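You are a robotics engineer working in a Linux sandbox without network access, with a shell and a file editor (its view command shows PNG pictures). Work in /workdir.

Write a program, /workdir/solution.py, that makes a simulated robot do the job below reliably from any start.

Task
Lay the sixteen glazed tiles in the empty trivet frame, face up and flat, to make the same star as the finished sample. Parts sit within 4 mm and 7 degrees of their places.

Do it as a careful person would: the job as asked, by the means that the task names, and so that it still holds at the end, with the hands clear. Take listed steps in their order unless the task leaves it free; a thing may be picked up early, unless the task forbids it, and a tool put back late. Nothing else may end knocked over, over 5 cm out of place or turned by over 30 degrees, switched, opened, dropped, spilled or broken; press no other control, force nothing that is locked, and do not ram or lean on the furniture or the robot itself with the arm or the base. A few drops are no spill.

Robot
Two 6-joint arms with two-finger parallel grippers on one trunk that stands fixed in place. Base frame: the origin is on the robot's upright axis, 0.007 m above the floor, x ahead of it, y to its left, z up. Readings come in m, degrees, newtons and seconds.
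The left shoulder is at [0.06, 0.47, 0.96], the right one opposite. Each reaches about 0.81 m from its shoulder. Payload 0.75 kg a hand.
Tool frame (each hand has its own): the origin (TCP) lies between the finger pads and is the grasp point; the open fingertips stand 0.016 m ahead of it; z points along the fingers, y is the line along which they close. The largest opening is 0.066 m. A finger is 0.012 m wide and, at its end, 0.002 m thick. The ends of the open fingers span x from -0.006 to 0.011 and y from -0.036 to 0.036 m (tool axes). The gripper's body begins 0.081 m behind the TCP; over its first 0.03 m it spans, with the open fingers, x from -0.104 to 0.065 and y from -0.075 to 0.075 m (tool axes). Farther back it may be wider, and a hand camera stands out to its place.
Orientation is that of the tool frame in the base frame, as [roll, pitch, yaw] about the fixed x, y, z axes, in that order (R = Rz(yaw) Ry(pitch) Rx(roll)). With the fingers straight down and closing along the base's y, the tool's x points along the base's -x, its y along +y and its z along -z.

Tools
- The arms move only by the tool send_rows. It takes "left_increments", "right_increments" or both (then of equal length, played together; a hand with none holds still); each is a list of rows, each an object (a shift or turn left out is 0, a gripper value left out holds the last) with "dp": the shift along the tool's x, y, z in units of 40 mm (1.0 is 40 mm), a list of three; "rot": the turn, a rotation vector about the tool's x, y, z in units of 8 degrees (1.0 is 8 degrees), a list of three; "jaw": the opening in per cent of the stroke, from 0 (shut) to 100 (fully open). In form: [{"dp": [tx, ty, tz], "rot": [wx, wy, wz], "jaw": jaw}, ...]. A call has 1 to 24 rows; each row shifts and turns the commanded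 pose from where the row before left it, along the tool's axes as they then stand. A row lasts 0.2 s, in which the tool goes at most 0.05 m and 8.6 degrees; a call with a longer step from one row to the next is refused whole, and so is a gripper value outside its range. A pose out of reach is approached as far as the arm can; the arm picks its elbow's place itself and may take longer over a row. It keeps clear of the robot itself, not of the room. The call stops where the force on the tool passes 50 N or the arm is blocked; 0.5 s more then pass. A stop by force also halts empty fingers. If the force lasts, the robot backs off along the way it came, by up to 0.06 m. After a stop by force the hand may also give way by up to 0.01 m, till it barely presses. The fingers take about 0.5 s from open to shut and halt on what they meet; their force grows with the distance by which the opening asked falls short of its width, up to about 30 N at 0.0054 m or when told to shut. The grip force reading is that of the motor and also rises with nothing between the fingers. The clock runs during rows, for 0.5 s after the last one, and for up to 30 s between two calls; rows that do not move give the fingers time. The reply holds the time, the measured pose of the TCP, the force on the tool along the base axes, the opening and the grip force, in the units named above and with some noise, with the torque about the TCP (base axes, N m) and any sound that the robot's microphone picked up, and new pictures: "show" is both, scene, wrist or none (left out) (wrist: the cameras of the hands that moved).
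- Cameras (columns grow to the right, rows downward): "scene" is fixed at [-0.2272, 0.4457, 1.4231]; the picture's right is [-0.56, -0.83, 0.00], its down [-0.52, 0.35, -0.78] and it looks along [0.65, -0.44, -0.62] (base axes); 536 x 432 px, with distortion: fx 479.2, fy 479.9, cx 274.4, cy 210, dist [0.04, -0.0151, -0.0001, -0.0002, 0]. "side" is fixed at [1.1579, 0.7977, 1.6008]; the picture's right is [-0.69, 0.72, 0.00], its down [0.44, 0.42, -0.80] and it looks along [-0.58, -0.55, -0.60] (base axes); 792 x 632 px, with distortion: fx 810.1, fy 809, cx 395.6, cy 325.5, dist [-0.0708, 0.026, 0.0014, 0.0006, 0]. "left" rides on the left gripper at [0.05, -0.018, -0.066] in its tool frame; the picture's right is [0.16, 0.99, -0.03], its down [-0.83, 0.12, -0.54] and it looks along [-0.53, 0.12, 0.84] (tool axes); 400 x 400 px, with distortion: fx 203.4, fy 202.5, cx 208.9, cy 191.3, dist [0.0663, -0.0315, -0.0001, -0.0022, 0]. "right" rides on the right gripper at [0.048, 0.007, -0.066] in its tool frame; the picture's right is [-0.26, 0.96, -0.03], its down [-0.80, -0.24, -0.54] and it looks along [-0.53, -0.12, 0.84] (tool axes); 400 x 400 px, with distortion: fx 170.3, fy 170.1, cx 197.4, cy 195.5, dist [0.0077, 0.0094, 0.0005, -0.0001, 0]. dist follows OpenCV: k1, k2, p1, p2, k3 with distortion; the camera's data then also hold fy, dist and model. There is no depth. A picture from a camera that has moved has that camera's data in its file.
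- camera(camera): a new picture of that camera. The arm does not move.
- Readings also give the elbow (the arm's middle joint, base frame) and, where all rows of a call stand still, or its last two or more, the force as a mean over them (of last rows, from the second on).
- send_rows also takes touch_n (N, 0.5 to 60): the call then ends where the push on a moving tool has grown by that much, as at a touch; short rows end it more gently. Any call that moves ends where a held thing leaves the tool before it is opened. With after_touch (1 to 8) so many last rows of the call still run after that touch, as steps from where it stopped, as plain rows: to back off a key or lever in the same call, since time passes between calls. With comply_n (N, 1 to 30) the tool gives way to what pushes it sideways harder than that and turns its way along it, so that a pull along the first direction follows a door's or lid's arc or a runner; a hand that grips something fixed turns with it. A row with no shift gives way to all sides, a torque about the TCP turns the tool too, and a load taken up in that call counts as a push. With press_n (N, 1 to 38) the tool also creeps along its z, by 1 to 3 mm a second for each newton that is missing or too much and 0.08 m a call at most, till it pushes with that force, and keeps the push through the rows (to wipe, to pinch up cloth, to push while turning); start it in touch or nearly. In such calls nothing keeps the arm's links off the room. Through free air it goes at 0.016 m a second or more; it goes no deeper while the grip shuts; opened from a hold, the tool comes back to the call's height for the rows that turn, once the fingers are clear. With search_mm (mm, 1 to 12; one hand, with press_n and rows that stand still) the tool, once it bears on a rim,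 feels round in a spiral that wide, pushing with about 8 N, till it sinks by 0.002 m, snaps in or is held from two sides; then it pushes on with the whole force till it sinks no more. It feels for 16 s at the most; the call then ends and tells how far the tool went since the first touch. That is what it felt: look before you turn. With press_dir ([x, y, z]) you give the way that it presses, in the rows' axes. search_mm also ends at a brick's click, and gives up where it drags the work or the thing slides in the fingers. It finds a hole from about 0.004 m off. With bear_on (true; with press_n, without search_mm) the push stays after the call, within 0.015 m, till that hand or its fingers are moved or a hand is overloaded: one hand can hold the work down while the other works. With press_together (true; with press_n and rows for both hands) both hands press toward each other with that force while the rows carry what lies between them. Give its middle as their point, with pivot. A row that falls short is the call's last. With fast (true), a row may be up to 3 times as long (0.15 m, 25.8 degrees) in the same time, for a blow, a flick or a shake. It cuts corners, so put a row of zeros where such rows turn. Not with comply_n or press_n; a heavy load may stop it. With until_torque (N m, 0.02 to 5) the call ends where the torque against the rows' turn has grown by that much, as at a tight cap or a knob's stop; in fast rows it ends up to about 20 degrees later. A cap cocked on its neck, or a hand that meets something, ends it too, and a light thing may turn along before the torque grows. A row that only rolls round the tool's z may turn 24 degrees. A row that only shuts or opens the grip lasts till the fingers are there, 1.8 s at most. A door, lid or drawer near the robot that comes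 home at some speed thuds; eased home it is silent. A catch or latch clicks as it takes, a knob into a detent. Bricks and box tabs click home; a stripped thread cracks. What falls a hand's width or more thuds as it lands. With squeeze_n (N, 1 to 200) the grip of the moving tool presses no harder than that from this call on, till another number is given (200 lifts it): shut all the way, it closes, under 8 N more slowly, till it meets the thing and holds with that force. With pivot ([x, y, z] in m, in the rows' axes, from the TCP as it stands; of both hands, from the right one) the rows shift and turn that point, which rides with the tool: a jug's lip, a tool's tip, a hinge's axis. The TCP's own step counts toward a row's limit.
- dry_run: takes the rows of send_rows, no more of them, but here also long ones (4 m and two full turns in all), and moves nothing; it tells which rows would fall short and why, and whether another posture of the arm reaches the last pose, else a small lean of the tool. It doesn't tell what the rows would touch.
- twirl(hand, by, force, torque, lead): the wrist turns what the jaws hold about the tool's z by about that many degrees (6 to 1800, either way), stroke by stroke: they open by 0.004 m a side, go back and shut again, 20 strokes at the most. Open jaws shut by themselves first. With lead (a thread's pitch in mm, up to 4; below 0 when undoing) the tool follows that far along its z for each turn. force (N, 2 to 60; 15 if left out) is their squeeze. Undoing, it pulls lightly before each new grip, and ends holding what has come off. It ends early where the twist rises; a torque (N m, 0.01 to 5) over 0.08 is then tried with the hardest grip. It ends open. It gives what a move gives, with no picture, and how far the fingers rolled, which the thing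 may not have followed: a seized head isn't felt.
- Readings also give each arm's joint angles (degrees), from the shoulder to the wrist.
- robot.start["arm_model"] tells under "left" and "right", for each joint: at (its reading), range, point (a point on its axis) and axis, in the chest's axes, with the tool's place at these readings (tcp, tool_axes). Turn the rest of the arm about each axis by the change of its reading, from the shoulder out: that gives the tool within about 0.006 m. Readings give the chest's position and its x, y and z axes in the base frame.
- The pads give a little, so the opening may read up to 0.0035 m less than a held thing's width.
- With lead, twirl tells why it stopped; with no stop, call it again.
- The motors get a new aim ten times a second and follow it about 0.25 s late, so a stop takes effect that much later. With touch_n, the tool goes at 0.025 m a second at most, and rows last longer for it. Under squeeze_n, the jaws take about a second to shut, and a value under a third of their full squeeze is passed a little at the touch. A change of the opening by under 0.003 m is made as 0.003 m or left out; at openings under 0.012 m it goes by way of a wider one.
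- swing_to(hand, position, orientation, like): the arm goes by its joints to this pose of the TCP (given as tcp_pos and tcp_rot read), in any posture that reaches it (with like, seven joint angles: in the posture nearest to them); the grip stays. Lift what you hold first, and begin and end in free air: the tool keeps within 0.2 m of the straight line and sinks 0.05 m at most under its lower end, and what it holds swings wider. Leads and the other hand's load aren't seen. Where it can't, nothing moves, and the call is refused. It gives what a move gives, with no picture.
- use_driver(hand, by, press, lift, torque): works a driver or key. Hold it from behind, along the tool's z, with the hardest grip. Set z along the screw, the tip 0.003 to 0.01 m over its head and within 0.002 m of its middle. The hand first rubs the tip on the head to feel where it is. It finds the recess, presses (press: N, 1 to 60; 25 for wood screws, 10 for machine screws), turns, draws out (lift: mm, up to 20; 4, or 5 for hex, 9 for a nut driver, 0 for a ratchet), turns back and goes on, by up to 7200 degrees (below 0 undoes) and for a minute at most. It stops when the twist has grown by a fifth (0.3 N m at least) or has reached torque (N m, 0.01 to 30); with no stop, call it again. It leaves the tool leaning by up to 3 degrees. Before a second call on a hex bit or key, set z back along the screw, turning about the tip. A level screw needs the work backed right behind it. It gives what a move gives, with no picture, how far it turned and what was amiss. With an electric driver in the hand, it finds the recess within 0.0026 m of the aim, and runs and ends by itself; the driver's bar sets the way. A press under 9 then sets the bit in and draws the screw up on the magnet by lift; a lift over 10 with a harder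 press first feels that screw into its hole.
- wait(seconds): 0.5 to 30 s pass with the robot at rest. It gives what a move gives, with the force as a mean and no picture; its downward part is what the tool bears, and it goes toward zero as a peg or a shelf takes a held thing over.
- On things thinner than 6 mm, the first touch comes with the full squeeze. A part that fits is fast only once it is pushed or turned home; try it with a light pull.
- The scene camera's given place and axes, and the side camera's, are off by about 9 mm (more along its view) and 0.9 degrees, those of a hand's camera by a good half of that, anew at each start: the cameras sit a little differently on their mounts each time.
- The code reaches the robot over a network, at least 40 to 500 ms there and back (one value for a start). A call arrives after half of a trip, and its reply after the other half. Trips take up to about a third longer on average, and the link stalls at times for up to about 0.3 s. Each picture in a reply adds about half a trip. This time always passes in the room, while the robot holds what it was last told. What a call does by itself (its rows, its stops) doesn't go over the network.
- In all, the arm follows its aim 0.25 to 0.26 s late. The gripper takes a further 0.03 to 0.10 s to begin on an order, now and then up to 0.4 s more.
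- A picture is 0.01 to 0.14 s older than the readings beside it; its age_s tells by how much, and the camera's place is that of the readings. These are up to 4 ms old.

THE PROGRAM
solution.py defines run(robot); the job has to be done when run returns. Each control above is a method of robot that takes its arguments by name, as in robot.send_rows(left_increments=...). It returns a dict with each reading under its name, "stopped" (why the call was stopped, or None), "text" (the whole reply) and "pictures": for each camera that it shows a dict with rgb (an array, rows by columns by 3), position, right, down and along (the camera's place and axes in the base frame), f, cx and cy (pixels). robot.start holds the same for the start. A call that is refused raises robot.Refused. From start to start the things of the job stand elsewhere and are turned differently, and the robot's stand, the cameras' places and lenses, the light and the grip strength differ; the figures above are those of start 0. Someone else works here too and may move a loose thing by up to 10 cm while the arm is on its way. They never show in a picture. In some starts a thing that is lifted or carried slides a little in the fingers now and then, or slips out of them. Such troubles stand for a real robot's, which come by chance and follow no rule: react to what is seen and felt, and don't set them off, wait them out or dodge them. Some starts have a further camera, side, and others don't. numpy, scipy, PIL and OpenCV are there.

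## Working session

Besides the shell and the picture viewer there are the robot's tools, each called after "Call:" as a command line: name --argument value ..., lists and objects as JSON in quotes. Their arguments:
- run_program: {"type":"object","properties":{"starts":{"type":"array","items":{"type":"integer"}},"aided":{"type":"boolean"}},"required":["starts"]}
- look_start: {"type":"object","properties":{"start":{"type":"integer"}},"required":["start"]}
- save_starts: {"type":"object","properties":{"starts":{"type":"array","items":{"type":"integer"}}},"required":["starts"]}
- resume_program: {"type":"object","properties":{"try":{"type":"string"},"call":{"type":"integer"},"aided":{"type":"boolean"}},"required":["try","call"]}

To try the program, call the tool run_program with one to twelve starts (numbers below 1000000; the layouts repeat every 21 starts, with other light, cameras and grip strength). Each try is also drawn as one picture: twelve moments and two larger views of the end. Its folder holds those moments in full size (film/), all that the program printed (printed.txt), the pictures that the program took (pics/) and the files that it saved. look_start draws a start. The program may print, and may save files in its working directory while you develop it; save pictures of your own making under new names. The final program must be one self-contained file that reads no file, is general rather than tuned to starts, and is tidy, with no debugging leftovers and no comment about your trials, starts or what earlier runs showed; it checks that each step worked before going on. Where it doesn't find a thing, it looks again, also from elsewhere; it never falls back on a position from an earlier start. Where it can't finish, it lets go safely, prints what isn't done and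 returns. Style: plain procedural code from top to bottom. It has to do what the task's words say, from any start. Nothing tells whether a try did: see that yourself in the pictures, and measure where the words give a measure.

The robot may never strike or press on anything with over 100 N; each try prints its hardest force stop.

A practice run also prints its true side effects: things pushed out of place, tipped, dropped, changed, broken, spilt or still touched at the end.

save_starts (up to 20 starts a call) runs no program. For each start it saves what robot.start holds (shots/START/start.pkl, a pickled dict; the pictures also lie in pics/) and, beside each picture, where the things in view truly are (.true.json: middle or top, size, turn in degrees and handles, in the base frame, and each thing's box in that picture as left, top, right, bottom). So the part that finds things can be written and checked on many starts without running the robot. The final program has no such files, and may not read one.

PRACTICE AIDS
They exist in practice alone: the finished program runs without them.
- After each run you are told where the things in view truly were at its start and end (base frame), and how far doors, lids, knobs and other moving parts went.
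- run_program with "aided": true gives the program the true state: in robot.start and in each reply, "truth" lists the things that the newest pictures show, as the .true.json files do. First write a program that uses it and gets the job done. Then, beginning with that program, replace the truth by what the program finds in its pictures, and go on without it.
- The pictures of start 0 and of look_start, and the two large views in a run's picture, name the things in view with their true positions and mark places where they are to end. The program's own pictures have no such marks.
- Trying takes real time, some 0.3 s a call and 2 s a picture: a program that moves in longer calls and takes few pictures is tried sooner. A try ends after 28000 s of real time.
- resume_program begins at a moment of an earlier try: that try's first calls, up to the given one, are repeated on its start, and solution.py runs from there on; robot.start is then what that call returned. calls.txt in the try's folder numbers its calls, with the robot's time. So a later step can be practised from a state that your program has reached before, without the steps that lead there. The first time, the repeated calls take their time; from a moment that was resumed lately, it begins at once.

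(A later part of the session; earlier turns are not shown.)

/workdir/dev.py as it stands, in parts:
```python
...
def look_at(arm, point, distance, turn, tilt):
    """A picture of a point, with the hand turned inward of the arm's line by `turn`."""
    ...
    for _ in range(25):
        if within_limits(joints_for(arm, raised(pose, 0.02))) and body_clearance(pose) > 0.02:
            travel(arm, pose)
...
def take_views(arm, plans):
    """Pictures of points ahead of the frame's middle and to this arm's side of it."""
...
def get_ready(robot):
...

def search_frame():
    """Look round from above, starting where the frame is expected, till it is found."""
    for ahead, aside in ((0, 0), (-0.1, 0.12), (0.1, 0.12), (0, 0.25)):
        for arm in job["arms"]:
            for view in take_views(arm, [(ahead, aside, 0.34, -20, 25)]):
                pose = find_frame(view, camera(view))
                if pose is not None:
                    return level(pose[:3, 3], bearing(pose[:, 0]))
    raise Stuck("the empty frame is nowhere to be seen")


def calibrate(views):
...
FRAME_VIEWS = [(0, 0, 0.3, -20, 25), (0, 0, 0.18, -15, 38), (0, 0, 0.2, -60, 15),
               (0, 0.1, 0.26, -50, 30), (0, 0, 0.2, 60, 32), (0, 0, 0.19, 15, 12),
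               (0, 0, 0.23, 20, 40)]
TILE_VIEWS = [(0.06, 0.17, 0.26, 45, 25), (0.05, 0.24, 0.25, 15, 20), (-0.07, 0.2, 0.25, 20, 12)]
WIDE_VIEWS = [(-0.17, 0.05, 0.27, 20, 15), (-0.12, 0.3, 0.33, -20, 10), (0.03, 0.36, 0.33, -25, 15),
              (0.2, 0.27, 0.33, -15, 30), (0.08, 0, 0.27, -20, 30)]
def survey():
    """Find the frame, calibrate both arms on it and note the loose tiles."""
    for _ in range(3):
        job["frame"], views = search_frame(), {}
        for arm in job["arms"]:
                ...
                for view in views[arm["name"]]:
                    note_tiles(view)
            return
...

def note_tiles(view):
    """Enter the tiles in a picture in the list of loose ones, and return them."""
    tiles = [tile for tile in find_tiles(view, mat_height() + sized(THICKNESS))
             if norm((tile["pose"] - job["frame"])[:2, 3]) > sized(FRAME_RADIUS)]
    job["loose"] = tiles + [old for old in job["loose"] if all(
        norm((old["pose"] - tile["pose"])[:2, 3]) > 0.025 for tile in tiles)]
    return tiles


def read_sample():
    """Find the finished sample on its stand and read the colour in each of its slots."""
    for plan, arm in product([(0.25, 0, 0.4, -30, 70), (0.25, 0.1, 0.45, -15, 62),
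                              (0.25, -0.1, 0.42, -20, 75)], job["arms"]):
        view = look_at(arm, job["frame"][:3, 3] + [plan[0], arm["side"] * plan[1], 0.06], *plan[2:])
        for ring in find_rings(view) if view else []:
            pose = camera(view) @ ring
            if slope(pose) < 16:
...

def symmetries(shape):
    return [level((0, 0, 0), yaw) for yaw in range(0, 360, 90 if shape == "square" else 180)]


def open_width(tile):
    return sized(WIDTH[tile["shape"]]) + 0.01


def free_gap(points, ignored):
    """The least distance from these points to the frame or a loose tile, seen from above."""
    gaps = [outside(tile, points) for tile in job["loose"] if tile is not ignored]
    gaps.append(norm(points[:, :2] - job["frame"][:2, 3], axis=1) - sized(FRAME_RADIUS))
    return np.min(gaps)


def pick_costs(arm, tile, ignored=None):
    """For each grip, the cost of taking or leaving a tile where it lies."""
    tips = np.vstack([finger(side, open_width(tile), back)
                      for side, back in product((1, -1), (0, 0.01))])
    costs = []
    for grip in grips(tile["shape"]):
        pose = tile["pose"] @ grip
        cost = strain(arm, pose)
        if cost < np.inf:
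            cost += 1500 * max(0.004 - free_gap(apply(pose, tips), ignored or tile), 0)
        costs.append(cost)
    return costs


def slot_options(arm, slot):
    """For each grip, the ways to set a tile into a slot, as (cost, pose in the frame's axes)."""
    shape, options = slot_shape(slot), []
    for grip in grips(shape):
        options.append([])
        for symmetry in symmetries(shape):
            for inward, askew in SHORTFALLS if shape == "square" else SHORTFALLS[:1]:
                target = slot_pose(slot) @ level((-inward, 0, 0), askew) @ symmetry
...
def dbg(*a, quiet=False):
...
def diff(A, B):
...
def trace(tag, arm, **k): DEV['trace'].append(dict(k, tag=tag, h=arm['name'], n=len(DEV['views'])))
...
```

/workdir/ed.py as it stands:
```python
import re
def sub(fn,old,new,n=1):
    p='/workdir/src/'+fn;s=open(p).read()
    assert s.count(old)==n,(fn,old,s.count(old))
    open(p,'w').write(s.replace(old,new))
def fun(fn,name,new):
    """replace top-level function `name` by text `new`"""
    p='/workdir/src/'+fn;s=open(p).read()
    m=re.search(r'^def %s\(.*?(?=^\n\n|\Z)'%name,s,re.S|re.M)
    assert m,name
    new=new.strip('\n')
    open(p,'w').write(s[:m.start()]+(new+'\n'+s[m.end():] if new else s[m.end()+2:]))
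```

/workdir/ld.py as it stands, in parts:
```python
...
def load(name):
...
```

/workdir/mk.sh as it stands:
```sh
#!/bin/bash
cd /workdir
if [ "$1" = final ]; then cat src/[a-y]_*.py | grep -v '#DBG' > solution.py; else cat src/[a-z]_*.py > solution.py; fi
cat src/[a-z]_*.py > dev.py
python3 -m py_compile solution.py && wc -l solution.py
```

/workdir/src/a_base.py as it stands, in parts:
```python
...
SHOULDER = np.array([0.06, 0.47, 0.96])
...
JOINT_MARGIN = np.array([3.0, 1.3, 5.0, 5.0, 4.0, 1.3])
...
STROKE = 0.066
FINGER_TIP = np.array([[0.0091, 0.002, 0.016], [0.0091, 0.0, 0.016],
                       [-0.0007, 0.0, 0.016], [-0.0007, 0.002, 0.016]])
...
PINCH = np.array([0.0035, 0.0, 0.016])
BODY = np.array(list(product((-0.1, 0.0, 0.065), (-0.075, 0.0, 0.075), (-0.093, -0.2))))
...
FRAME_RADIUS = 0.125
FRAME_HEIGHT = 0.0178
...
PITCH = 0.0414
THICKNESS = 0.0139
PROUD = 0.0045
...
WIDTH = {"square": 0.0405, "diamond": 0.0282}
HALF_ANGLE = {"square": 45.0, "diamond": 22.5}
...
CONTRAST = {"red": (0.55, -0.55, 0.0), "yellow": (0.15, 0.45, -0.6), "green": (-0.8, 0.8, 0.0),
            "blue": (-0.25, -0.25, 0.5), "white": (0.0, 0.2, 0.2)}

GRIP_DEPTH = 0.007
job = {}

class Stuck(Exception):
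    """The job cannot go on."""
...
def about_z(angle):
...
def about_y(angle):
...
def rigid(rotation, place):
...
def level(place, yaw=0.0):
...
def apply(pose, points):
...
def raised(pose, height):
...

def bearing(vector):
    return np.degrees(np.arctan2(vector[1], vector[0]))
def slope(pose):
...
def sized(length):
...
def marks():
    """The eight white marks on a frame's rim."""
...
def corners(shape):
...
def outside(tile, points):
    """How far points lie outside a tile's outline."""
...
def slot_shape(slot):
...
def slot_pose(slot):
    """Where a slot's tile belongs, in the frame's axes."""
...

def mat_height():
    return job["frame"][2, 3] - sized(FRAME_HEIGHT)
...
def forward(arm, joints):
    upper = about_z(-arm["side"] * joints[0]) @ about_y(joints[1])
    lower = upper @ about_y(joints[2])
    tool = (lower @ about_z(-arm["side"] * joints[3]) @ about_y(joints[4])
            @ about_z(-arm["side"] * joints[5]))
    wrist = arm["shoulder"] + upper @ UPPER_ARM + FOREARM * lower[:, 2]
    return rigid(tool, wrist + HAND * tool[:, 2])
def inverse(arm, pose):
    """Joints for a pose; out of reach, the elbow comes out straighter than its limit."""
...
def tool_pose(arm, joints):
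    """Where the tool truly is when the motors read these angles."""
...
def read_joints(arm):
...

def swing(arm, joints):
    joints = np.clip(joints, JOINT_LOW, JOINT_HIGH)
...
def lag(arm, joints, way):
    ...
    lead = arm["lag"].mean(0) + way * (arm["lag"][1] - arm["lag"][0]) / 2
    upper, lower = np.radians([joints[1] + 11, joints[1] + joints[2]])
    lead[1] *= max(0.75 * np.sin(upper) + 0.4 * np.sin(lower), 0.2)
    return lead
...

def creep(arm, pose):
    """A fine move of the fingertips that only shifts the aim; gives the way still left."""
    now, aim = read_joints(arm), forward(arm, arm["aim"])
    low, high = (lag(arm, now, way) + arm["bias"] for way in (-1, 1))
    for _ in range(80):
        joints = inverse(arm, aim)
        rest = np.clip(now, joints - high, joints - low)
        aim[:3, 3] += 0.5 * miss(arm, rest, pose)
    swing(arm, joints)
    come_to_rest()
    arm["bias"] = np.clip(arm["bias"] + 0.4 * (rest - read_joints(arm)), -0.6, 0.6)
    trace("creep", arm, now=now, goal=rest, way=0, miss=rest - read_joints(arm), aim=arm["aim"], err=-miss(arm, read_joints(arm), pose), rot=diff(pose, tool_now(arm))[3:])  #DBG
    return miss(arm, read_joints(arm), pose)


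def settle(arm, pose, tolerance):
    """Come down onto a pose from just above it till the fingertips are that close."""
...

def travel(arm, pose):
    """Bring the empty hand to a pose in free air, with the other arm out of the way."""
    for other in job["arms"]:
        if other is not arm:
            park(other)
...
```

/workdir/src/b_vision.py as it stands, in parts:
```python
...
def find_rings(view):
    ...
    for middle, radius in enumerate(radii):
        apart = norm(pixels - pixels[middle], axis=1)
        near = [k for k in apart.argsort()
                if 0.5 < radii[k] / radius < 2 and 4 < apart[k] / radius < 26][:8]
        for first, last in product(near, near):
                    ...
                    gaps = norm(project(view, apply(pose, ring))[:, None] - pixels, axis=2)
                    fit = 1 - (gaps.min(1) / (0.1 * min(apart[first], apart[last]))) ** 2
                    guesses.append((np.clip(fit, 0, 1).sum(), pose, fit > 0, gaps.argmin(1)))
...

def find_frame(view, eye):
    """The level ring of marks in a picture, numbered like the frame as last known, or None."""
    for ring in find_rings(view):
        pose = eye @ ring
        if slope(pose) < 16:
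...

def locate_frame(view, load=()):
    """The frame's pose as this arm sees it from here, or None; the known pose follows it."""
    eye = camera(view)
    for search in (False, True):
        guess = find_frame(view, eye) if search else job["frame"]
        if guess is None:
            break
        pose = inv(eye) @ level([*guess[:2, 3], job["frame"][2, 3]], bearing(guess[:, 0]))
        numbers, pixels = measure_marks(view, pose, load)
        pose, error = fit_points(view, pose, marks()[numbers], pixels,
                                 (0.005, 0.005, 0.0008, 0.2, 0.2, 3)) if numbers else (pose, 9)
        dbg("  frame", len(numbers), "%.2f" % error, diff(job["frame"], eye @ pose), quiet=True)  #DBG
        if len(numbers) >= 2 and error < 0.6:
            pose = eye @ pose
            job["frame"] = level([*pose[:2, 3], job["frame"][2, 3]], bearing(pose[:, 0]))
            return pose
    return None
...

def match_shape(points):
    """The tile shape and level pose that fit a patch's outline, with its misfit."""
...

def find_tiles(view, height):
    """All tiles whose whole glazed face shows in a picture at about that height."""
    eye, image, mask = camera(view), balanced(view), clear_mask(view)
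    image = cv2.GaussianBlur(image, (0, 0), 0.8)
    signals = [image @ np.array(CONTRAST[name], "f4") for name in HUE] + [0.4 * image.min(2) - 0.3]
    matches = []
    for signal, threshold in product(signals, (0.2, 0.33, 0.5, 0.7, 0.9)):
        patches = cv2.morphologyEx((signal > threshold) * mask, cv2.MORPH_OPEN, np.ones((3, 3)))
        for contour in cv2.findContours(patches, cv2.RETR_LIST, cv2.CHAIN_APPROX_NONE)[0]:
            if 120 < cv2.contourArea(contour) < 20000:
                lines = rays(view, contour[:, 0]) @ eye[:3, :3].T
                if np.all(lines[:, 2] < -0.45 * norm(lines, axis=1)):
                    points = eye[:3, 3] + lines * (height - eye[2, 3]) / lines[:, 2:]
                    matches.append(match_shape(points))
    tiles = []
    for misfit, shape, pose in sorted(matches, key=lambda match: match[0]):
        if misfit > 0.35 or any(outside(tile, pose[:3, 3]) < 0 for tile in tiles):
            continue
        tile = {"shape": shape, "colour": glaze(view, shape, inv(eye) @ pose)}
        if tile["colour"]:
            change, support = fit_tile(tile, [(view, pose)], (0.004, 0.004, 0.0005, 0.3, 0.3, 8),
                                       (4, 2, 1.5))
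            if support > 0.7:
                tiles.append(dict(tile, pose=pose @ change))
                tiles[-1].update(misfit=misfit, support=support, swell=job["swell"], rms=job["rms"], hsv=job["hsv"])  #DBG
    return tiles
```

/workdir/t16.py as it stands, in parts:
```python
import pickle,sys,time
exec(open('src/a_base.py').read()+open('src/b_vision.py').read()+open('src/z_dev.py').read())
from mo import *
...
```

View /workdir/v/z.png

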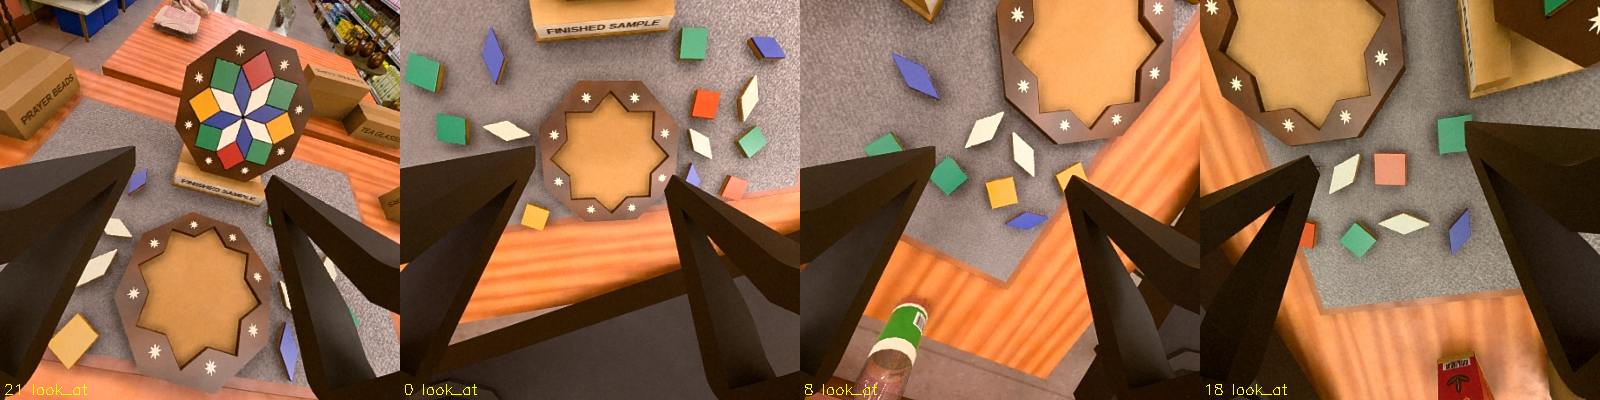

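```bash
cd /workdir && python3 -c "import cv2;print(cv2.__version__,hasattr(cv2,'approxPolyN'))"; cat > /tmp/e.py <<'E'
from ed import *
A='a_base.py';B='b_vision.py';C='c_survey.py'
sub(A,'GRIP_DEPTH = 0.007\n','GRIP_DEPTH = 0.006\nHOVER = 0.04\n')
fun(A,'mat_height','''
def symmetries(shape):
    return [level((0, 0, 0), yaw) for yaw in range(0, 360, 90 if shape == "square" else 180)]


def turned_like(shape, pose, model):
    """Of the poses in which a tile looks the same, the one nearest to `model`."""
    return min((pose @ symmetry for symmetry in symmetries(shape)),
               key=lambda option: norm(option - model))


def kind(tile):
    return tile["shape"], tile["colour"]


def slot_tile(slot):
    """The tile that a slot holds, or that it is to get."""
    return {"shape": slot_shape(slot), "colour": job["pattern"][slot],
            "pose": job["frame"] @ job["laid"].get(slot, slot_pose(slot))}


def open_slots():
    return [slot for slot in range(16) if slot not in job["laid"]]


def known_tiles():
    return job["loose"] + [slot_tile(slot) for slot in job["laid"]]


def over_frame(pose):
    return apart(pose, job["frame"]) < sized(FRAME_RADIUS)


def mat_height():
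    return job["frame"][2, 3] - sized(FRAME_HEIGHT)
''')
sub(A,'def bearing(vector):','''def apart(first, second):
    return norm((first - second)[:3, 3])


def bearing(vector):''')
sub(B,'apart = norm(pixels - pixels[middle], axis=1)','spans = norm(pixels - pixels[middle], axis=1)')
sub(B,'apart.argsort()','spans.argsort()');sub(B,'apart[k]','spans[k]');sub(B,'apart[first], apart[last]','spans[first], spans[last]')
sub(A,'def swing(arm, joints):','''def finger_ends(opening):
    """Points along the edges of the last part of both fingers."""
    return np.vstack([finger(side, opening, back)
                      for side, back in product((1, -1), np.linspace(0, 0.015, 16))])


def swing(arm, joints):''')
fun(A,'step','''
def head_for(arm, pose):
    """A short, straight move that allows for the joints' sag and friction; gives their ways."""
    now, goal = read_joints(arm), joints_for(arm, pose)
    way = np.clip((goal - now) / 0.2, -1, 1)
    taut = now + lag(arm, now, 0.6 * way)
    if np.max((taut - arm["aim"]) * way) > 0.9:
        swing(arm, taut)
    swing(arm, goal + lag(arm, goal, way))
    return way


def step(arm, pose):
    """Move through free air, come to rest, and learn from where the joints have stopped."""
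    way = head_for(arm, pose)
    come_to_rest()
    arm["bias"] = np.clip(joints_for(arm, pose) - read_joints(arm), -0.6, 0.6)
    trace("step", arm, way=way, miss=arm["bias"], aim=arm["aim"], err=(tool_now(arm) - pose)[:3, 3])  #DBG
    arm["lag"] += 0.08 * arm["bias"] * np.array([way == -1, way == 1])
''')
fun(A,'creep','''
def creep(arm, pose):
    """A fine move of the fingertips, sideways or down; gives the way that is still left."""
    now, aim = read_joints(arm), forward(arm, arm["aim"])
    low, high = (lag(arm, now, way) + arm["bias"] for way in (-1, 1))
    goal = raised(pose, min(-miss(arm, now, pose)[2] - 0.0002, 0))
    for _ in range(80):
        joints = inverse(arm, aim)
        rest = np.clip(now, joints - high, joints - low)
        aim[:3, 3] += 0.5 * miss(arm, rest, goal)
    swing(arm, joints)
    come_to_rest()
    arm["bias"] = np.clip(arm["bias"] + 0.4 * (rest - read_joints(arm)), -0.6, 0.6)
    trace("creep", arm, now=now, goal=rest, way=0, miss=rest - read_joints(arm), aim=arm["aim"], err=-miss(arm, read_joints(arm), pose), rot=diff(pose, tool_now(arm))[3:])  #DBG
    return miss(arm, read_joints(arm), pose)
''')
fun(A,'settle','''
def lower(arm, pose, clear, tolerance):
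    """Line up `clear` above a pose and come straight down; False if something is in the way."""
    step(arm, raised(pose, clear + 0.008))
    for height in (0.0035, 0.002, 0.0015):
        if norm(creep(arm, raised(pose, clear + height))[:2]) < 2 * tolerance:
            break
    for height in np.arange(0.0045, clear, 0.0045)[::-1]:
        if creep(arm, raised(pose, height))[2] < -0.0035:
            return False
    for _ in range(3):
        left = creep(arm, pose)
        if left[2] < -0.0035 or (left[2] > -0.001 and norm(left[:2]) < tolerance):
            break
    dbg("  lowered", -left * 1000, _)  #DBG
    return left[2] > -0.0025
''')
sub(A,'''    lower = upper @ about_y(joints[2])
    tool = (lower @''','''    fore = upper @ about_y(joints[2])
    tool = (fore @''');sub(A,'FOREARM * lower[:, 2]','FOREARM * fore[:, 2]')
sub(A,'upper, lower = np.radians','upper, fore = np.radians');sub(A,'np.sin(lower)','np.sin(fore)')
fun(B,'locate_frame','''
def locate_frame(view, load=()):
    """The frame's pose as this arm sees it from here, or None; the known pose follows it."""
    pose = inv(camera(view)) @ job["frame"]
    numbers, pixels = measure_marks(view, pose, load)
    if not numbers:
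        return None
    pose, error = fit_points(view, pose, marks()[numbers], pixels,
                             (0.005, 0.005, 0.0007, 0.2, 0.2, 0.2 * len(numbers)))
    pose = camera(view) @ pose
    dbg("  frame", len(numbers), "%.2f" % error, diff(job["frame"], pose))  #DBG
    if error > 0.6 or apart(pose, job["frame"]) > 0.002 * len(numbers) ** 2:
        return None
    job["frame"] = level([*pose[:2, 3], job["frame"][2, 3]], bearing(pose[:, 0]))
    return pose
''')
sub(B,'def match_shape(points):','''def see_tile(view, tile, pose):
    """The exact pose of a tile that a picture shows close to `pose`, or None."""
    change, support = fit_tile(tile, [(view, pose)], (0.003, 0.003, 0.0005, 0.5, 0.5, 4),
                               (5, 3, 1.5))
    job["support"] = support  #DBG
    colour = glaze(view, tile["shape"], inv(camera(view)) @ pose @ change)
    return pose @ change if support > 0.75 and colour == tile["colour"] else None


def patches(view, colours):
    """Outlines of the areas in which these glazes stand out, taken at several strengths."""
    image, mask = cv2.GaussianBlur(balanced(view), (0, 0), 0.8), clear_mask(view)
    for colour, threshold in product(colours, (0.2, 0.33, 0.5, 0.7, 0.9)):
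        signal = 0.4 * image.min(2) - 0.3 if colour == "white" else image @ CONTRAST[colour]
        areas = cv2.morphologyEx((signal > threshold) * mask, cv2.MORPH_OPEN, np.ones((3, 3)))
        for contour in cv2.findContours(areas, cv2.RETR_LIST, cv2.CHAIN_APPROX_NONE)[0]:
            if 120 < cv2.contourArea(contour) < 20000:
                yield contour


def match_shape(points):''')
fun(B,'find_tiles','''
def find_tiles(view, height):
    """All tiles whose whole glazed face shows in a picture at about that height."""
    eye, matches, tiles = camera(view), [], []
    for contour in patches(view, CONTRAST):
        lines = rays(view, contour[:, 0]) @ eye[:3, :3].T
        if np.all(lines[:, 2] < -0.45 * norm(lines, axis=1)):
            matches.append(match_shape(eye[:3, 3] + lines * (height - eye[2, 3]) / lines[:, 2:]))
    for misfit, shape, pose in sorted(matches, key=lambda match: match[0]):
        if misfit > 0.35 or any(outside(tile, pose[:3, 3]) < 0 for tile in tiles):
            continue
        tile = {"shape": shape, "colour": glaze(view, shape, inv(eye) @ pose)}
        if tile["colour"]:
            change, support = fit_tile(tile, [(view, pose)], (0.004, 0.004, 0.0005, 0.3, 0.3, 8),
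                                       (4, 2, 1.5))
            if support > 0.7:
                tiles.append(dict(tile, pose=pose @ change))
                tiles[-1].update(misfit=misfit, support=support, swell=job["swell"], rms=job["rms"], hsv=job["hsv"])  #DBG
    return tiles


def guess_poses(view, tile):
    """Poses, at any height and slope, that would explain the patches of a tile's colour."""
    for contour in patches(view, [tile["colour"]]):
        hull = cv2.convexHull(contour, clockwise=True)
        outlines = (cv2.approxPolyDP(hull, slack, True) for slack in range(2, 20))
        quad = next((outline for outline in outlines if len(outline) == 4), None)
        for shift in (0, 1) if quad is not None else ():
            flat = np.roll(rays(view, quad[:, 0])[:, :2], shift, 0)
            _, turns, places, errors = cv2.solvePnPGeneric(
                corners(tile["shape"]), flat, np.eye(3), None, flags=cv2.SOLVEPNP_IPPE)
            for turn, place, error in zip(turns, places, np.ravel(errors)):
                pose = camera(view) @ rigid(cv2.Rodrigues(turn)[0], place.ravel())
                if error < 0.02 and -0.02 < pose[2, 3] - mat_height() < 0.06 and slope(pose) < 100:
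                    yield pose


def find_stray(views, tile):
    """The pose of such a tile that several pictures agree on and that is not yet known."""
    known, tried, finds = [other["pose"] for other in known_tiles()], [], []
    for guess in (guess for view in views for guess in guess_poses(view, tile)):
        if any(apart(guess, old) < 0.004 and slope(inv(old) @ guess) < 10 for old in tried):
            continue
        tried.append(guess)
        change, support = fit_tile(tile, [(view, guess) for view in views],
                                   (0.008, 0.008, 0.012, 12, 12, 10), (10, 5, 3, 1.5))
        if support > 0.55 and all(apart(guess @ change, pose) > 0.008 for pose in known):
            finds.append((support, guess @ change))
    dbg("  stray", len(tried), [(round(s, 2), round(slope(p)), round(1000 * (p[2, 3] - mat_height()), 1)) for s, p in finds][:5])  #DBG
    return max(finds, key=lambda find: find[0])[1] if finds else None
''')
fun(C,'search_frame','''
def search_frame():
    """Look round from above, starting where the frame is expected; gives a view and its pose."""
    for ahead, aside in ((0, 0), (-0.1, 0.12), (0.1, 0.12), (0, 0.25)):
        for arm in job["arms"]:
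            for view in take_views(arm, [(ahead, aside, 0.34, -20, 25)]):
                pose = find_frame(view)
                if pose is not None:
                    return view, level(pose[:3, 3], bearing(pose[:, 0]))
    raise Stuck("the trivet frame is nowhere to be seen")
''')
sub(C,'job["frame"], views = search_frame(), {}','job["frame"], views = search_frame()[1], {}')
sub(C,'find_frame(view, camera(view))','find_frame(view)')
sub(B,'def find_frame(view, eye):','def find_frame(view):');sub(B,'pose = eye @ ring','pose = camera(view) @ ring')
sub(C,'''            travel(arm, pose)
            return look(arm)''','''            travel(arm, pose)
            if read_opening(arm) < 0.9 * STROKE:
                set_opening(arm, STROKE)
            return look(arm)''')
sub(C,"if within_limits(joints_for(arm, raised(pose, 0.02))) and body_clearance(pose) > 0.02:","if within_limits(joints_for(arm, raised(pose, 0.02))) and body_clearance(pose) > 0.02:")
fun(C,'note_tiles','''
def note_tiles(view):
    """Enter the tiles that a picture shows on the mat in the list of loose ones."""
    for tile in find_tiles(view, mat_height() + sized(THICKNESS)):
        twins = [old for old in job["loose"] if apart(old["pose"], tile["pose"]) < 0.025]
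        if not over_frame(tile["pose"]) and not any(old.get("off_mat") for old in twins):
            for old in twins:
                forget(old)
            job["loose"].append(tile)


def forget(tile):
    job["loose"] = [other for other in job["loose"] if other is not tile]
''')
E
python3 - <<'E'
import sys;sys.path.insert(0,'/workdir');exec(open('/tmp/e.py').read())
E
cat > src/d_plan.py <<'E'
# ---------------------------------------------------------------------------- choosing moves

TILTS = (12, 18, 24, 30, 34, 38)
# A square at the edge of reach may be set down inward and askew by this much, then pushed home.
SHORTFALLS = [(0, 0)] + list(product((0.004, 0.012, 0.022, 0.035), (0, 5, -5)))


def bench():
    """Level axes on the mat under the sample's middle, with x pointing away from the robot."""
    return level([*job["sample"][:2, 3], mat_height()], bearing(-job["sample"][:, 2]))


def body_clearance(pose):
    """The gap between the gripper's body and the work, the sample or the robot's platform."""
    points = apply(pose, BODY)
    gaps = [points[:, 2] - job["frame"][2, 3] - PROUD,
            np.maximum(points[:, 0] - 0.18, points[:, 2] - 0.84)]
    if job["sample"] is not None:
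        x, y, z = apply(inv(bench()), np.vstack([points, apply(pose, PINCH)])).T
        gaps.append(np.max([-x - 0.09 + 0.4 * z, np.abs(y) - 0.135, z - 0.26], 0))
    return min(gap.min() for gap in gaps)


def free_gap(points, ignored=None):
    """The least distance from these points to the frame's rim or to a tile."""
    x, y, z = apply(inv(job["frame"]), points).T
    recess = [sized(PITCH) * (1 + np.sqrt(0.5)) - np.abs(about_z(yaw)[:2, :2] @ [x, y]).max(0)
              for yaw in (22.5, 67.5)]
    gaps = [np.max([np.hypot(x, y) - sized(FRAME_RADIUS), z, *recess], 0)]
    for tile in known_tiles():
        if tile is not ignored and norm(tile["pose"][:3, 3] - points[0]) < 0.14:
            gaps.append(np.maximum(outside(tile, points), apply(inv(tile["pose"]), points)[:, 2]))
    return np.min(gaps)


def strain(arm, pose, caution=1.0):
    """How awkward a pose near the table is for an arm: infinite where it cannot be taken."""
    joints, margin = joints_for(arm, pose), caution * JOINT_MARGIN
    if not (within_limits(joints, margin)
            and within_limits(joints_for(arm, raised(pose, HOVER)), margin)):
        return np.inf
    gap = body_clearance(pose)
    if gap < caution * 0.005:
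        return np.inf
    return (20 / (joints[2] - 11)) ** 2 + (12 / joints[4]) ** 2 + (0.01 / gap) ** 2


def dipping(heading, tilt):
    """The tool's pose with the fingertips at the depth of a grip under the origin."""
    axes = leaning(heading, tilt)
    return rigid(axes, [*-(axes @ PINCH)[:2], -GRIP_DEPTH - (FINGER_TIP @ axes[2]).min()])


def grips(shape):
    """Tool poses, in a tile's axes, that pinch the upper half of two opposite sides."""
    angle = HALF_ANGLE[shape]
    return [dipping(heading, tilt)
            for tilt, heading in product(TILTS, (angle, -angle, 180 + angle, 180 - angle))]


def open_width(tile):
    return sized(WIDTH[tile["shape"]]) + 0.008


def best_pick(arm, tile, pose, grip, caution=1.0):
    """The cost and the tool's pose for taking or leaving a tile at `pose`, if need be askew."""
    for askew in (0, 5, -5):
        tool = pose @ level((0, 0, 0), askew) @ grip
        cost = strain(arm, tool, caution)
        if cost < np.inf:
            gap = free_gap(apply(tool, finger_ends(open_width(tile))), tile)
            return cost + 0.4 * abs(askew) + 1500 * max(0.003 - gap, 0), tool
    return np.inf, None


def slot_targets(arm, slot, grip, caution=1.0):
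    """The ways to set a tile into a slot with a grip, as (cost, the tile's pose)."""
    shape, targets = slot_shape(slot), []
    for symmetry in symmetries(shape):
        for inward, askew in SHORTFALLS if shape == "square" else SHORTFALLS[:1]:
            pose = job["frame"] @ slot_pose(slot) @ level((-inward, 0, 0), askew) @ symmetry
            cost = strain(arm, pose @ grip, caution)
            if cost < np.inf:
                targets.append((cost + (2 + 100 * inward if inward else 0), pose))
                break
    return targets


def free_spots(tile):
    """Places on the table before the frame where a tile can wait, as lists of its poses."""
    for aside in (0, 0.09, -0.09, 0.18, -0.18):
        spot = job["frame"][:3, 3] + bench()[:3, :3] @ [-0.2, aside, 0]
        poses = [level([*spot[:2], mat_height() + sized(THICKNESS)], yaw)
                 for yaw in range(0, 360, 15)]
        yield [pose for pose in poses
               if free_gap(apply(raised(pose, -0.01), corners(tile["shape"])), tile) > 0.015]


def carrying(pose, grip):
    """The tool's pose when a tile that belongs at `pose` hangs just clear of everything."""
    top = max(job["frame"][2, 3] + sized(PROUD + THICKNESS), pose[2, 3]) + 0.012
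    return level([*pose[:2, 3], top], bearing(pose[:, 0])) @ grip


def cheapest(moves):
    return min(filter(None, moves), key=lambda move: move["cost"], default=None)


def best_move(ways, pose, picks, targets):
    """The cheapest of the (arm, grip) ways to bring a tile from `pose` to a target, or None."""
    moves = [{"cost": first + second, "arm": arm, "grip": grip, "target": target}
             for (arm, grip), first, options in zip(ways, picks, targets)
             for second, target in options if first + second < np.inf]
    for move in sorted(moves, key=lambda move: move["cost"]):
        if route(move["arm"], carrying(pose, move["grip"]),
                 carrying(move["target"], move["grip"]), 1.0):
            return move
    return None


def ways_to_hold(shape):
    return list(product(job["arms"], grips(shape)))


def pick_costs(tile, pose):
    return [best_pick(arm, tile, pose, grip)[0] for arm, grip in ways_to_hold(tile["shape"])]


def relay_move(tile, picks, targets):
    """A move to a free spot from which one of the arms can bring the tile to its slot."""
    ways, moves = ways_to_hold(tile["shape"]), []
    for poses in free_spots(tile) if min(picks) < np.inf else []:
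        for pose in poses:
            costs = pick_costs(tile, pose)
            onward = best_move(ways, pose, costs, targets)
            if onward:
                moves.append(best_move(ways, tile["pose"], picks,
                                       [[(cost + onward["cost"], pose)] for cost in costs]))
        if any(moves):
            break
    return cheapest(moves)


def next_move():
    """Share the loose tiles out among the open slots and choose what to do first.

    A tile astray on the frame goes first, then the squares, the hardest to reach before the
    others, and last the diamonds, side by side.
    """
    slots, tiles = open_slots(), job["loose"]
    targets = [[slot_targets(arm, slot, grip) for arm, grip in ways_to_hold(slot_shape(slot))]
               for slot in slots]
    picks = [pick_costs(tile, tile["pose"]) for tile in tiles]
    costs, moves = np.full((len(slots), len(tiles)), 1000.0), {}
    for (row, slot), (column, tile) in product(enumerate(slots), enumerate(tiles)):
        if kind(tile) == kind(slot_tile(slot)):
            move = best_move(ways_to_hold(tile["shape"]), tile["pose"], picks[column], targets[row])
            moves[row, column], costs[row, column] = move, move["cost"] if move else 12

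    def urgency(pair):
        slot = slots[pair[0]]
        if over_frame(tiles[pair[1]]["pose"]):
            return 1000
        if slot % 2:
            return 100 + min((cost for own in targets[pair[0]] for cost, _ in own), default=0)
        beside = any((slot + turn) % 16 in job["laid"] for turn in (2, -2))
        return 20 * beside - costs[pair]

    pairs = [pair for pair in zip(*linear_sum_assignment(costs)) if pair in moves]
    for row, column in sorted(pairs, key=urgency, reverse=True):
        if moves[row, column]:
            return dict(moves[row, column], tile=tiles[column], slot=slots[row])
        move = relay_move(tiles[column], picks[column], targets[row])
        if move:
            return dict(move, tile=tiles[column], slot=None)
    return None


def inner_side(slot, side):
    """A laid tile's left or right inner side in the frame's axes.

    Gives its two ends, its normal, and how far each end juts out over the slot's border.
    """
    ends = corners(slot_shape(slot))[[2 - side, 2]]
    normal = about_z(22.5 * slot + side * (90 + HALF_ANGLE[slot_shape(slot)]))[:, 0]
    actual = apply(job["laid"][slot], ends)
    return actual, normal, (actual - apply(slot_pose(slot), ends)) @ normal


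def worst_jut():
    """The side that juts farthest into an open slot, as (distance, slot, side)."""
    return max(((inner_side(slot, side)[2].max(), slot, side)
                for slot, side in product(job["laid"], (1, -1))
                if (slot + side * (2 - slot % 2)) % 16 not in job["laid"]), default=(0, 0, 0))


def best_push(slot, side):
    """How shut fingers can push a side back: the tool's poses, in the frame's axes, or None."""
    ends, normal, juts = inner_side(slot, side)
    balance = 0.5 if slot % 2 else 0.15
    ideal = balance + 0.45 * (juts[1] - juts[0]) / max(np.interp(balance, (0, 1), juts), 0.0005)
    pushes = []
    for turn, tilt in product(range(-105, 106, 15), TILTS):
        tool = dipping(bearing(-normal) + turn, tilt)
        tips = apply(tool, finger_ends(0))
        tips = tips[tips[:, 2] < 0] * [1, 1, 0]
        lead = tips[tips @ normal < (tips @ normal).min() + 0.0003].mean(0)
        for arm, share in product(job["arms"], (0.15, 0.3, 0.5, np.clip(ideal, 0.15, 0.8))):
            touch = level(ends[0] + share * (ends[1] - ends[0]) - lead) @ tool
            depth = min(np.interp(share, (0, 1), juts) + 0.0002, 0.012)
            start, end = (level(shift * normal) @ touch for shift in (0.003, -depth))
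            cost = max(strain(arm, job["frame"] @ pose) for pose in (start, end))
            if cost < np.inf and free_gap(apply(job["frame"] @ start, finger_ends(0))) > 0.0015:
                pushes.append({"cost": cost + 4 * abs(share - ideal), "arm": arm,
                               "start": start, "end": end})
    return cheapest(pushes)


E
cat > src/e_act.py <<'E'
# ---------------------------------------------------------------------------- checking the work

def check_laid(view):
    """Measure the laid tiles anew; gives the slots whose tiles the picture shows lying flat."""
    frame, shown = locate_frame(view), set()
    for slot, known in job["laid"].items() if frame is not None else []:
        pose = see_tile(view, slot_tile(slot), frame @ known)
        if pose is not None:
            note_laid(slot, inv(frame) @ pose)
            shown.add(slot)
    dbg("  laid", " ".join("%d:%.1f,%.1f,%.1f" % (s, *diff(slot_pose(s), job["laid"][s])[[0, 1, 5]]) for s in sorted(shown)))  #DBG
    return shown


def note_laid(slot, pose):
    flat = level([*pose[:2, 3], sized(PROUD)], bearing(pose[:, 0]))
    job["laid"][slot] = turned_like(slot_shape(slot), flat, slot_pose(slot))


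def track_down(tile, place):
    """Look from several sides for a tile that has gone astray, and note where it lies."""
    dbg("TRACK", kind(tile), place)  #DBG
    arm = min(job["arms"], key=lambda arm: norm(place - arm["shoulder"]))
    point = np.r_[place[:2], job["frame"][2, 3]]
    views = list(filter(None, (look_at(arm, point, 0.2, turn, tilt)
                               for turn, tilt in ((-55, 30), (-15, 8), (-15, 42)))))
    for view in views:
        check_laid(view)
    pose = find_stray(views, tile)
    if pose is None:
        return False
    for slot in open_slots():
        error = inv(slot_tile(slot)["pose"]) @ pose
        error = turned_like(tile["shape"], error, np.eye(4))
        if (kind(slot_tile(slot)) == kind(tile) and slope(error) < 4 and abs(error[2, 3]) < 0.0025
                and norm(error[:2, 3]) < 0.006 and abs(bearing(error[:, 0])) < 8):
            note_laid(slot, inv(job["frame"]) @ pose)
            return True
    job["loose"].append(dict(tile, pose=pose, off_mat=True))
    return True


def inspect():
    """Find the frame anew and look at every laid tile; True if they all lie where they should."""
    view, pose = search_frame()
    job["frame"] = level([*pose[:2, 3], job["frame"][2, 3]], bearing(pose[:, 0]))
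    locate_frame(view)
    before, doubtful = set(job["laid"]), set(job["laid"])
    for view in (view for arm in job["arms"] for view in take_views(arm, FRAME_VIEWS[1:3])):
        doubtful -= check_laid(view)
        if not doubtful:
            break
    for slot in doubtful:
        tile = slot_tile(slot)
        del job["laid"][slot]
        track_down(tile, tile["pose"][:3, 3])
    return before <= set(job["laid"])


def missing_tiles():
    wanted = Counter(kind(slot_tile(slot)) for slot in open_slots())
    return wanted - Counter(map(kind, job["loose"]))


def search_tiles():
    """Look all round for the tiles that the open slots still lack."""
    dbg("SEARCH", missing_tiles())  #DBG
    for plans, arm in product((TILE_VIEWS, WIDE_VIEWS, FRAME_VIEWS[:3]), job["arms"]):
        views = []
        for view in take_views(arm, plans):
            note_tiles(view)
            views.append(view)
            if not missing_tiles():
                return
        for shape, colour in missing_tiles():
            tile = {"shape": shape, "colour": colour}
            pose = find_stray(views, tile)
            if pose is not None and track_down(tile, pose[:3, 3]) and not missing_tiles():
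                return


# ---------------------------------------------------------------------------- handling tiles

def holding(arm, tile):
    return abs(read_opening(arm) - sized(WIDTH[tile["shape"]])) < 0.006


def see_grip(view, tile, grip):
    """The tool's pose in the held tile's axes, as a picture shows it, or None."""
    tool, fits = tool_pose(view["arm"], view["joints"]), []
    for pivot in (0, 15, -15, 35, -35) if holding(view["arm"], tile) else ():
        guess = grip @ level(PINCH) @ rigid(about_y(pivot), (0, 0, 0)) @ level(-PINCH)
        change, support = fit_tile(tile, [(view, tool @ inv(guess))],
                                   (0.004, 0.004, 0.0007, 3, 3, 3), (10, 5, 2, 1.5))
        fits.append((support, inv(change) @ guess))
        dbg("  held", pivot, diff(np.eye(4), change), support, job["swell"], job["rms"])  #DBG
        if support > 0.75:
            break
    support, seen = max(fits, key=lambda fit: fit[0], default=(0, None))
    return seen if support > 0.55 else None


def rise(arm):
    step(arm, raised(tool_now(arm), HOVER))


def release(arm):
    set_opening(arm, read_opening(arm) + 0.0045)
    arm["load"] = None
    rise(arm)


def pick(arm, tile, grip):
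    """Take a loose tile and lift it; gives the tool's pose in the tile's axes, or None."""
    travel(arm, raised(best_pick(arm, tile, tile["pose"], grip)[1], HOVER))
    set_opening(arm, open_width(tile))
    view = look(arm)
    pose = see_tile(view, tile, tile["pose"])
    if pose is None:
        dbg("  not there", job["support"])  #DBG
        forget(tile)
        track_down(tile, tile["pose"][:3, 3])
        return None
    dbg("  tile", diff(tile["pose"], pose), job["support"], job["swell"], job["rms"])  #DBG
    tile["pose"], tool = pose, best_pick(arm, tile, pose, grip, 0.3)[1]
    if tool is None:
        return None
    if not lower(arm, tool, GRIP_DEPTH, 0.0012):
        rise(arm)
        note_tiles(look(arm))
        return None
    grip = inv(pose) @ tool_now(arm)
    set_opening(arm, 0)
    dbg("  shut", read_opening(arm) * 1000, sized(WIDTH[tile["shape"]]) * 1000, job["reading"][arm["name"] + "_gripper_force"])  #DBG
    forget(tile)
    arm["load"] = tile
    step(arm, raised(tool, (carrying(pose, grip) @ inv(grip) - pose)[2, 3] + slope(pose) / 2000))
    return grip


def carry(arm, tile, pose):
    """Take the held tile along the straight way to a tool pose; True if it gets there."""
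    poses = route(arm, tool_now(arm), pose)
    for waypoint in poses or []:
        if holding(arm, tile):
            head_for(arm, waypoint)
    come_to_rest()
    return poses is not None and holding(arm, tile)


def nearest_target(arm, grip, targets):
    """The cheapest of the (cost, pose) targets that the held tile can be carried to, or None."""
    for cost, pose in sorted(targets, key=lambda target: target[0]):
        if cost < np.inf and route(arm, tool_now(arm), carrying(pose, grip)):
            return pose
    return None


def set_down(arm, tile, grip, pose=None):
    """Leave the held tile on the table, at `pose` or else at a free spot; False if it is lost."""
    targets = [(0, pose)] if pose is not None else []
    for rank, poses in enumerate(free_spots(tile)):
        targets += [(rank + best_pick(arm, tile, spot, grip)[0], spot) for spot in poses]
    pose = nearest_target(arm, grip, targets)
    if pose is None:
        raise Stuck("there is no free place to leave a tile")
    if not carry(arm, tile, carrying(pose, grip)):
        return False
    lower(arm, raised(pose @ grip, -0.004), 0.006, 0.003)
    tile = dict(tile, pose=raised(pose, -miss(arm, read_joints(arm), pose @ grip)[2]), off_mat=True)
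    dbg("  set down", (tile["pose"] - pose)[2, 3] * 1000)  #DBG
    release(arm)
    seen = see_tile(look(arm), tile, tile["pose"])
    if seen is None:
        return False
    job["loose"].append(dict(tile, pose=seen))
    return True


def insert(arm, tile, grip, slot):
    """Bring the held tile down into its slot; gives its pose there, or None if it won't go."""
    for _ in range(4):
        target = nearest_target(arm, grip, slot_targets(arm, slot, grip, 0.5))
        if target is None or not carry(arm, tile, carrying(target, grip)):
            return None
        view, target = look(arm), inv(job["frame"]) @ target
        grip = see_grip(view, tile, grip)
        if grip is None:
            return None
        frame = locate_frame(view, [apply(inv(grip), corners(tile["shape"]))])
        if frame is None:
            return None
        # The fingertips stay just above the rim or the tiles round the slot.
        brink = -sized(PROUD) if slot % 2 else 0.0
        height = brink + 0.003 - apply(grip, finger_ends(read_opening(arm)))[:, 2].min()
        tool = raised(frame @ target @ grip, height)
        if strain(arm, tool, 0.2) == np.inf:
            continue
        if lower(arm, tool, sized(THICKNESS) - height, 0.0006):
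            grip = see_grip(look(arm), tile, grip)
            if grip is None:
                return None
            pose = tool_now(arm) @ inv(grip)
            highest = apply(inv(frame @ target) @ pose, corners(tile["shape"]))[:, 2].max()
            dbg("  in", diff(frame @ target, pose), highest * 1000)  #DBG
            if highest < sized(THICKNESS) + brink - 0.0015:
                return pose
        dbg("  BLOCKED")  #DBG
        step(arm, carrying(frame @ target, grip))
    return None


def make_move(move):
    """Bring a tile to its slot or to a place of hand-over, and find it again if that fails."""
    arm, tile, slot = move["arm"], move["tile"], move["slot"]
    dbg("MOVE", arm["name"], kind(tile), "slot", slot, "cost", move["cost"], "tilt", 180 - slope(move["grip"]))  #DBG
    felt = pick(arm, tile, move["grip"])
    if felt is None:
        return
    grip = see_grip(look(arm), tile, felt)
    if grip is not None and slot is None:
        if not set_down(arm, tile, grip, move["target"]):
            recover(arm, tile)
        return
    pose = insert(arm, tile, grip, slot) if grip is not None else None
    if pose is not None:
        release(arm)
        note_laid(slot, inv(job["frame"]) @ pose)
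        if slot not in check_laid(look(arm)):
            del job["laid"][slot]
            track_down(tile, pose[:3, 3])
        return
    dbg("  FAILED", read_opening(arm))  #DBG
    rise(arm)
    if not (holding(arm, tile) and set_down(arm, tile, felt)):
        recover(arm, tile)
    inspect()


def recover(arm, tile):
    """Find a tile that has left the fingers."""
    arm["load"] = None
    track_down(tile, apply(tool_now(arm), PINCH))


def make_room():
    """Push back, with shut fingers, the laid tiles that jut into an open slot."""
    for attempt in range(10):
        jut, slot, side = worst_jut()
        push = best_push(slot, side) if jut > 0.0012 + 0.0001 * attempt else None
        if not push:
            return
        arm = push["arm"]
        dbg("PUSH", arm["name"], slot, side, inner_side(slot, side)[2] * 1000, push["cost"], "tilt", 180 - slope(push["start"]))  #DBG
        travel(arm, raised(job["frame"] @ push["start"], HOVER))
        frame = locate_frame(look(arm))
        if frame is None:
            inspect()
            continue
        set_opening(arm, 0)
        start, end = frame @ push["start"], frame @ push["end"]
        if lower(arm, start, GRIP_DEPTH, 0.0012):
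            for share in np.linspace(0, 1, 2 + int(apart(start, end) / 0.003))[1:]:
                left = creep(arm, start + share * (end - start))
            dbg("  pushed", -left * 1000)  #DBG
            creep(arm, end + (start - end) * 0.003 / apart(start, end))
        rise(arm)
        set_opening(arm, STROKE)
        shifted = job["laid"][slot]
        job["laid"][slot] = level(min(jut, 0.012) * -inner_side(slot, side)[1]) @ shifted
        if slot not in check_laid(look(arm)):
            tile = slot_tile(slot)
            del job["laid"][slot]
            track_down(tile, tile["pose"][:3, 3])


# ---------------------------------------------------------------------------- the whole job

def lay_tiles():
    for _ in range(70):
        if not open_slots() and inspect():
            return
        if missing_tiles():
            search_tiles()
        move = next_move()
        if not move:
            raise Stuck("the remaining tiles cannot be found or reached")
        make_move(move)
        make_room()
    raise Stuck("too many moves have failed")


def run(robot):
    get_ready(robot)
    try:
        survey()
        read_sample()
        dbg(Counter(map(kind, job["loose"])))  #DBG
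        lay_tiles()
        print("All sixteen tiles are laid.")
    except (Stuck, robot.Refused) as trouble:
        print("Not done: %d of the sixteen tiles are not laid; %s." % (len(open_slots()), trouble))
    for arm in job["arms"]:
        park(arm)


E
./mk.sh; cat > t17.py <<'E'
from dev import *
import json,glob
import dev
SM=pickle.load(open('samples.pkl','rb'))
def setup(i):
    th=json.load(open(glob.glob(f'shots/{i}/pics/*side.true.json')[0]))['things'];fr=th[0]
    job.update(scale=fr['size'][0]/.25,frame=level([*fr['centre'][:2],fr['foot_top_z'][1]],fr['yaw']),laid={},arms=[dict(name=h,side=sd,shoulder=SHOULDER*[1,sd,1],offsets=np.zeros(6),tool_error=np.eye(4)) for h,sd in(('left',1),('right',-1))])
    job['sample']=SM[i]
    job['pattern']=['blue','red','white','green','blue','yellow','white','green']*2
    job['loose']=[dict(colour=t['name'].split()[0],shape=t['name'].split()[1],pose=level([*t['centre'][:2],t['foot_top_z'][1]],t['yaw'])) for t in th[1:]]
if __name__=='__main__':
  for i in map(int,sys.argv[1:]):
    setup(i)
    o=[];t=time.time()
    while 1:
        m=next_move()
        if not m or len(o)>30: break
        forget(m['tile']);x=''
        if m['slot'] is None: job['loose'].append(dict(m['tile'],pose=m['target']))
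        else:
            s=m['slot'];note_laid(s,inv(job['frame'])@m['target'])
            if worst_jut()[0]>.001: x='(%.0f)'%(worst_jut()[0]*1000)
            for side in (1,-1):
                job['laid'][s]=level(inner_side(s,side)[1]*.002)@slot_pose(s)
                if (s+side*(2-s%2))%16 not in job['laid'] and not best_push(s,side): x+='!'
            job['laid'][s]=slot_pose(s)
        o.append('%s%s/%.1f%s'%(m['arm']['name'][0],'*' if m['slot'] is None else m['slot'],m['cost'],x))
    print(i,len(job['loose']),' '.join(o),'%.0fs'%(time.time()-t),flush=True)
E
export OMP_NUM_THREADS=1 OPENBLAS_NUM_THREADS=1; (timeout 560 python3 t17.py 0 2 4 5 8 > /tmp/o1 2>&1 & timeout 560 python3 t17.py 9 11 12 15 16 > /tmp/o2 2>&1; wait; cat /tmp/o1 /tmp/o2)
```

```text
4.12.0 True
1450 solution.py
0 0 r*/3.9 l3/2.7(4) l1/0.5 r15/0.6 r13/0.6 l5/0.4 r11/0.5 l7/0.5 l9/0.3 l12/0.3 l10/0.3 l8/0.3 l6/0.7 r14/1.1 l0/0.3 r*/1.0 l4/0.4 16s
2 1 l3/1.9 r15/0.7 l5/0.8 r1/0.6! l7/0.4 r11/0.6 l9/0.5 r13/0.6 r14/0.4 r12/0.5 l10/0.4 r0/0.5 l8/0.6 r2/1.0 11s
4 0 l3/2.7(4) r1/3.6(4) r15/2.9(4) l13/0.3 l5/0.4 r11/0.6 r7/6.4(16) l9/0.3 l8/0.3 r*/1.1 l10/0.3 l12/4.7 r14/0.7 l0/0.3 r*/4.4 l6/0.7 l4/0.7 16s
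5 2 r5/0.9 r7/0.6 r3/0.4 l*/5.0 r1/0.4 l9/0.5 l11/0.5 r15/0.3 l13/2.1 r14/0.3 r0/0.4 r10/0.3 l8/0.5 l6/1.0 13s
8 1 r15/0.6 r*/1.0 l3/0.4 l13/0.3 l5/0.3 r11/0.6 l7/0.3 l9/0.3 l8/0.3 l6/0.3 l10/0.4 r*/0.9 l12/0.4 r14/0.8 l0/0.6 r*/3.8 l4/0.8 16s
9 0 r5/0.6 r3/0.6 l7/0.4 l9/1.2 r1/0.3 l11/0.4 r15/0.3 l13/2.8 r0/0.3 l14/2.3 l12/0.7 l10/0.4 l8/0.4 r6/0.5 r4/0.5 12s
11 1 r1/4.4(3) l3/1.0 r15/1.2 l5/0.6! r13/2.6! r11/0.4 l7/0.3! l9/0.4 l8/0.5 r10/0.9 r12/0.8 r14/0.6 l0/0.8 l2/0.8 13s
12 1 l5/5.5(10) r1/0.6 l7/0.6 l9/0.8! r15/0.5! r11/0.4 r13/0.3 r12/0.4 r14/0.4 r0/0.5! l10/0.7 l8/0.6 l*/2.3 r2/1.4 l*/3.6 r4/1.0 13s
15 0 l3/2.9(5) r*/2.4 l1/1.9 r15/0.7 r13/2.0 l5/0.4 l7/0.6 r11/2.9(5) l9/0.3 l8/0.4 l6/1.0! r*/5.2 l4/0.5 r*/2.3 l10/0.6 l12/0.5 r*/1.4 l14/0.5 l0/0.4 15s
16 0 l15/3.5(5) l3/1.1 r1/1.2 l5/0.7! r11/0.4 l7/0.4! r13/0.4 r9/1.1 r14/0.5 l12/0.6 r0/0.6 r10/1.2 l8/0.8 l6/0.8 r4/1.2 11s
```

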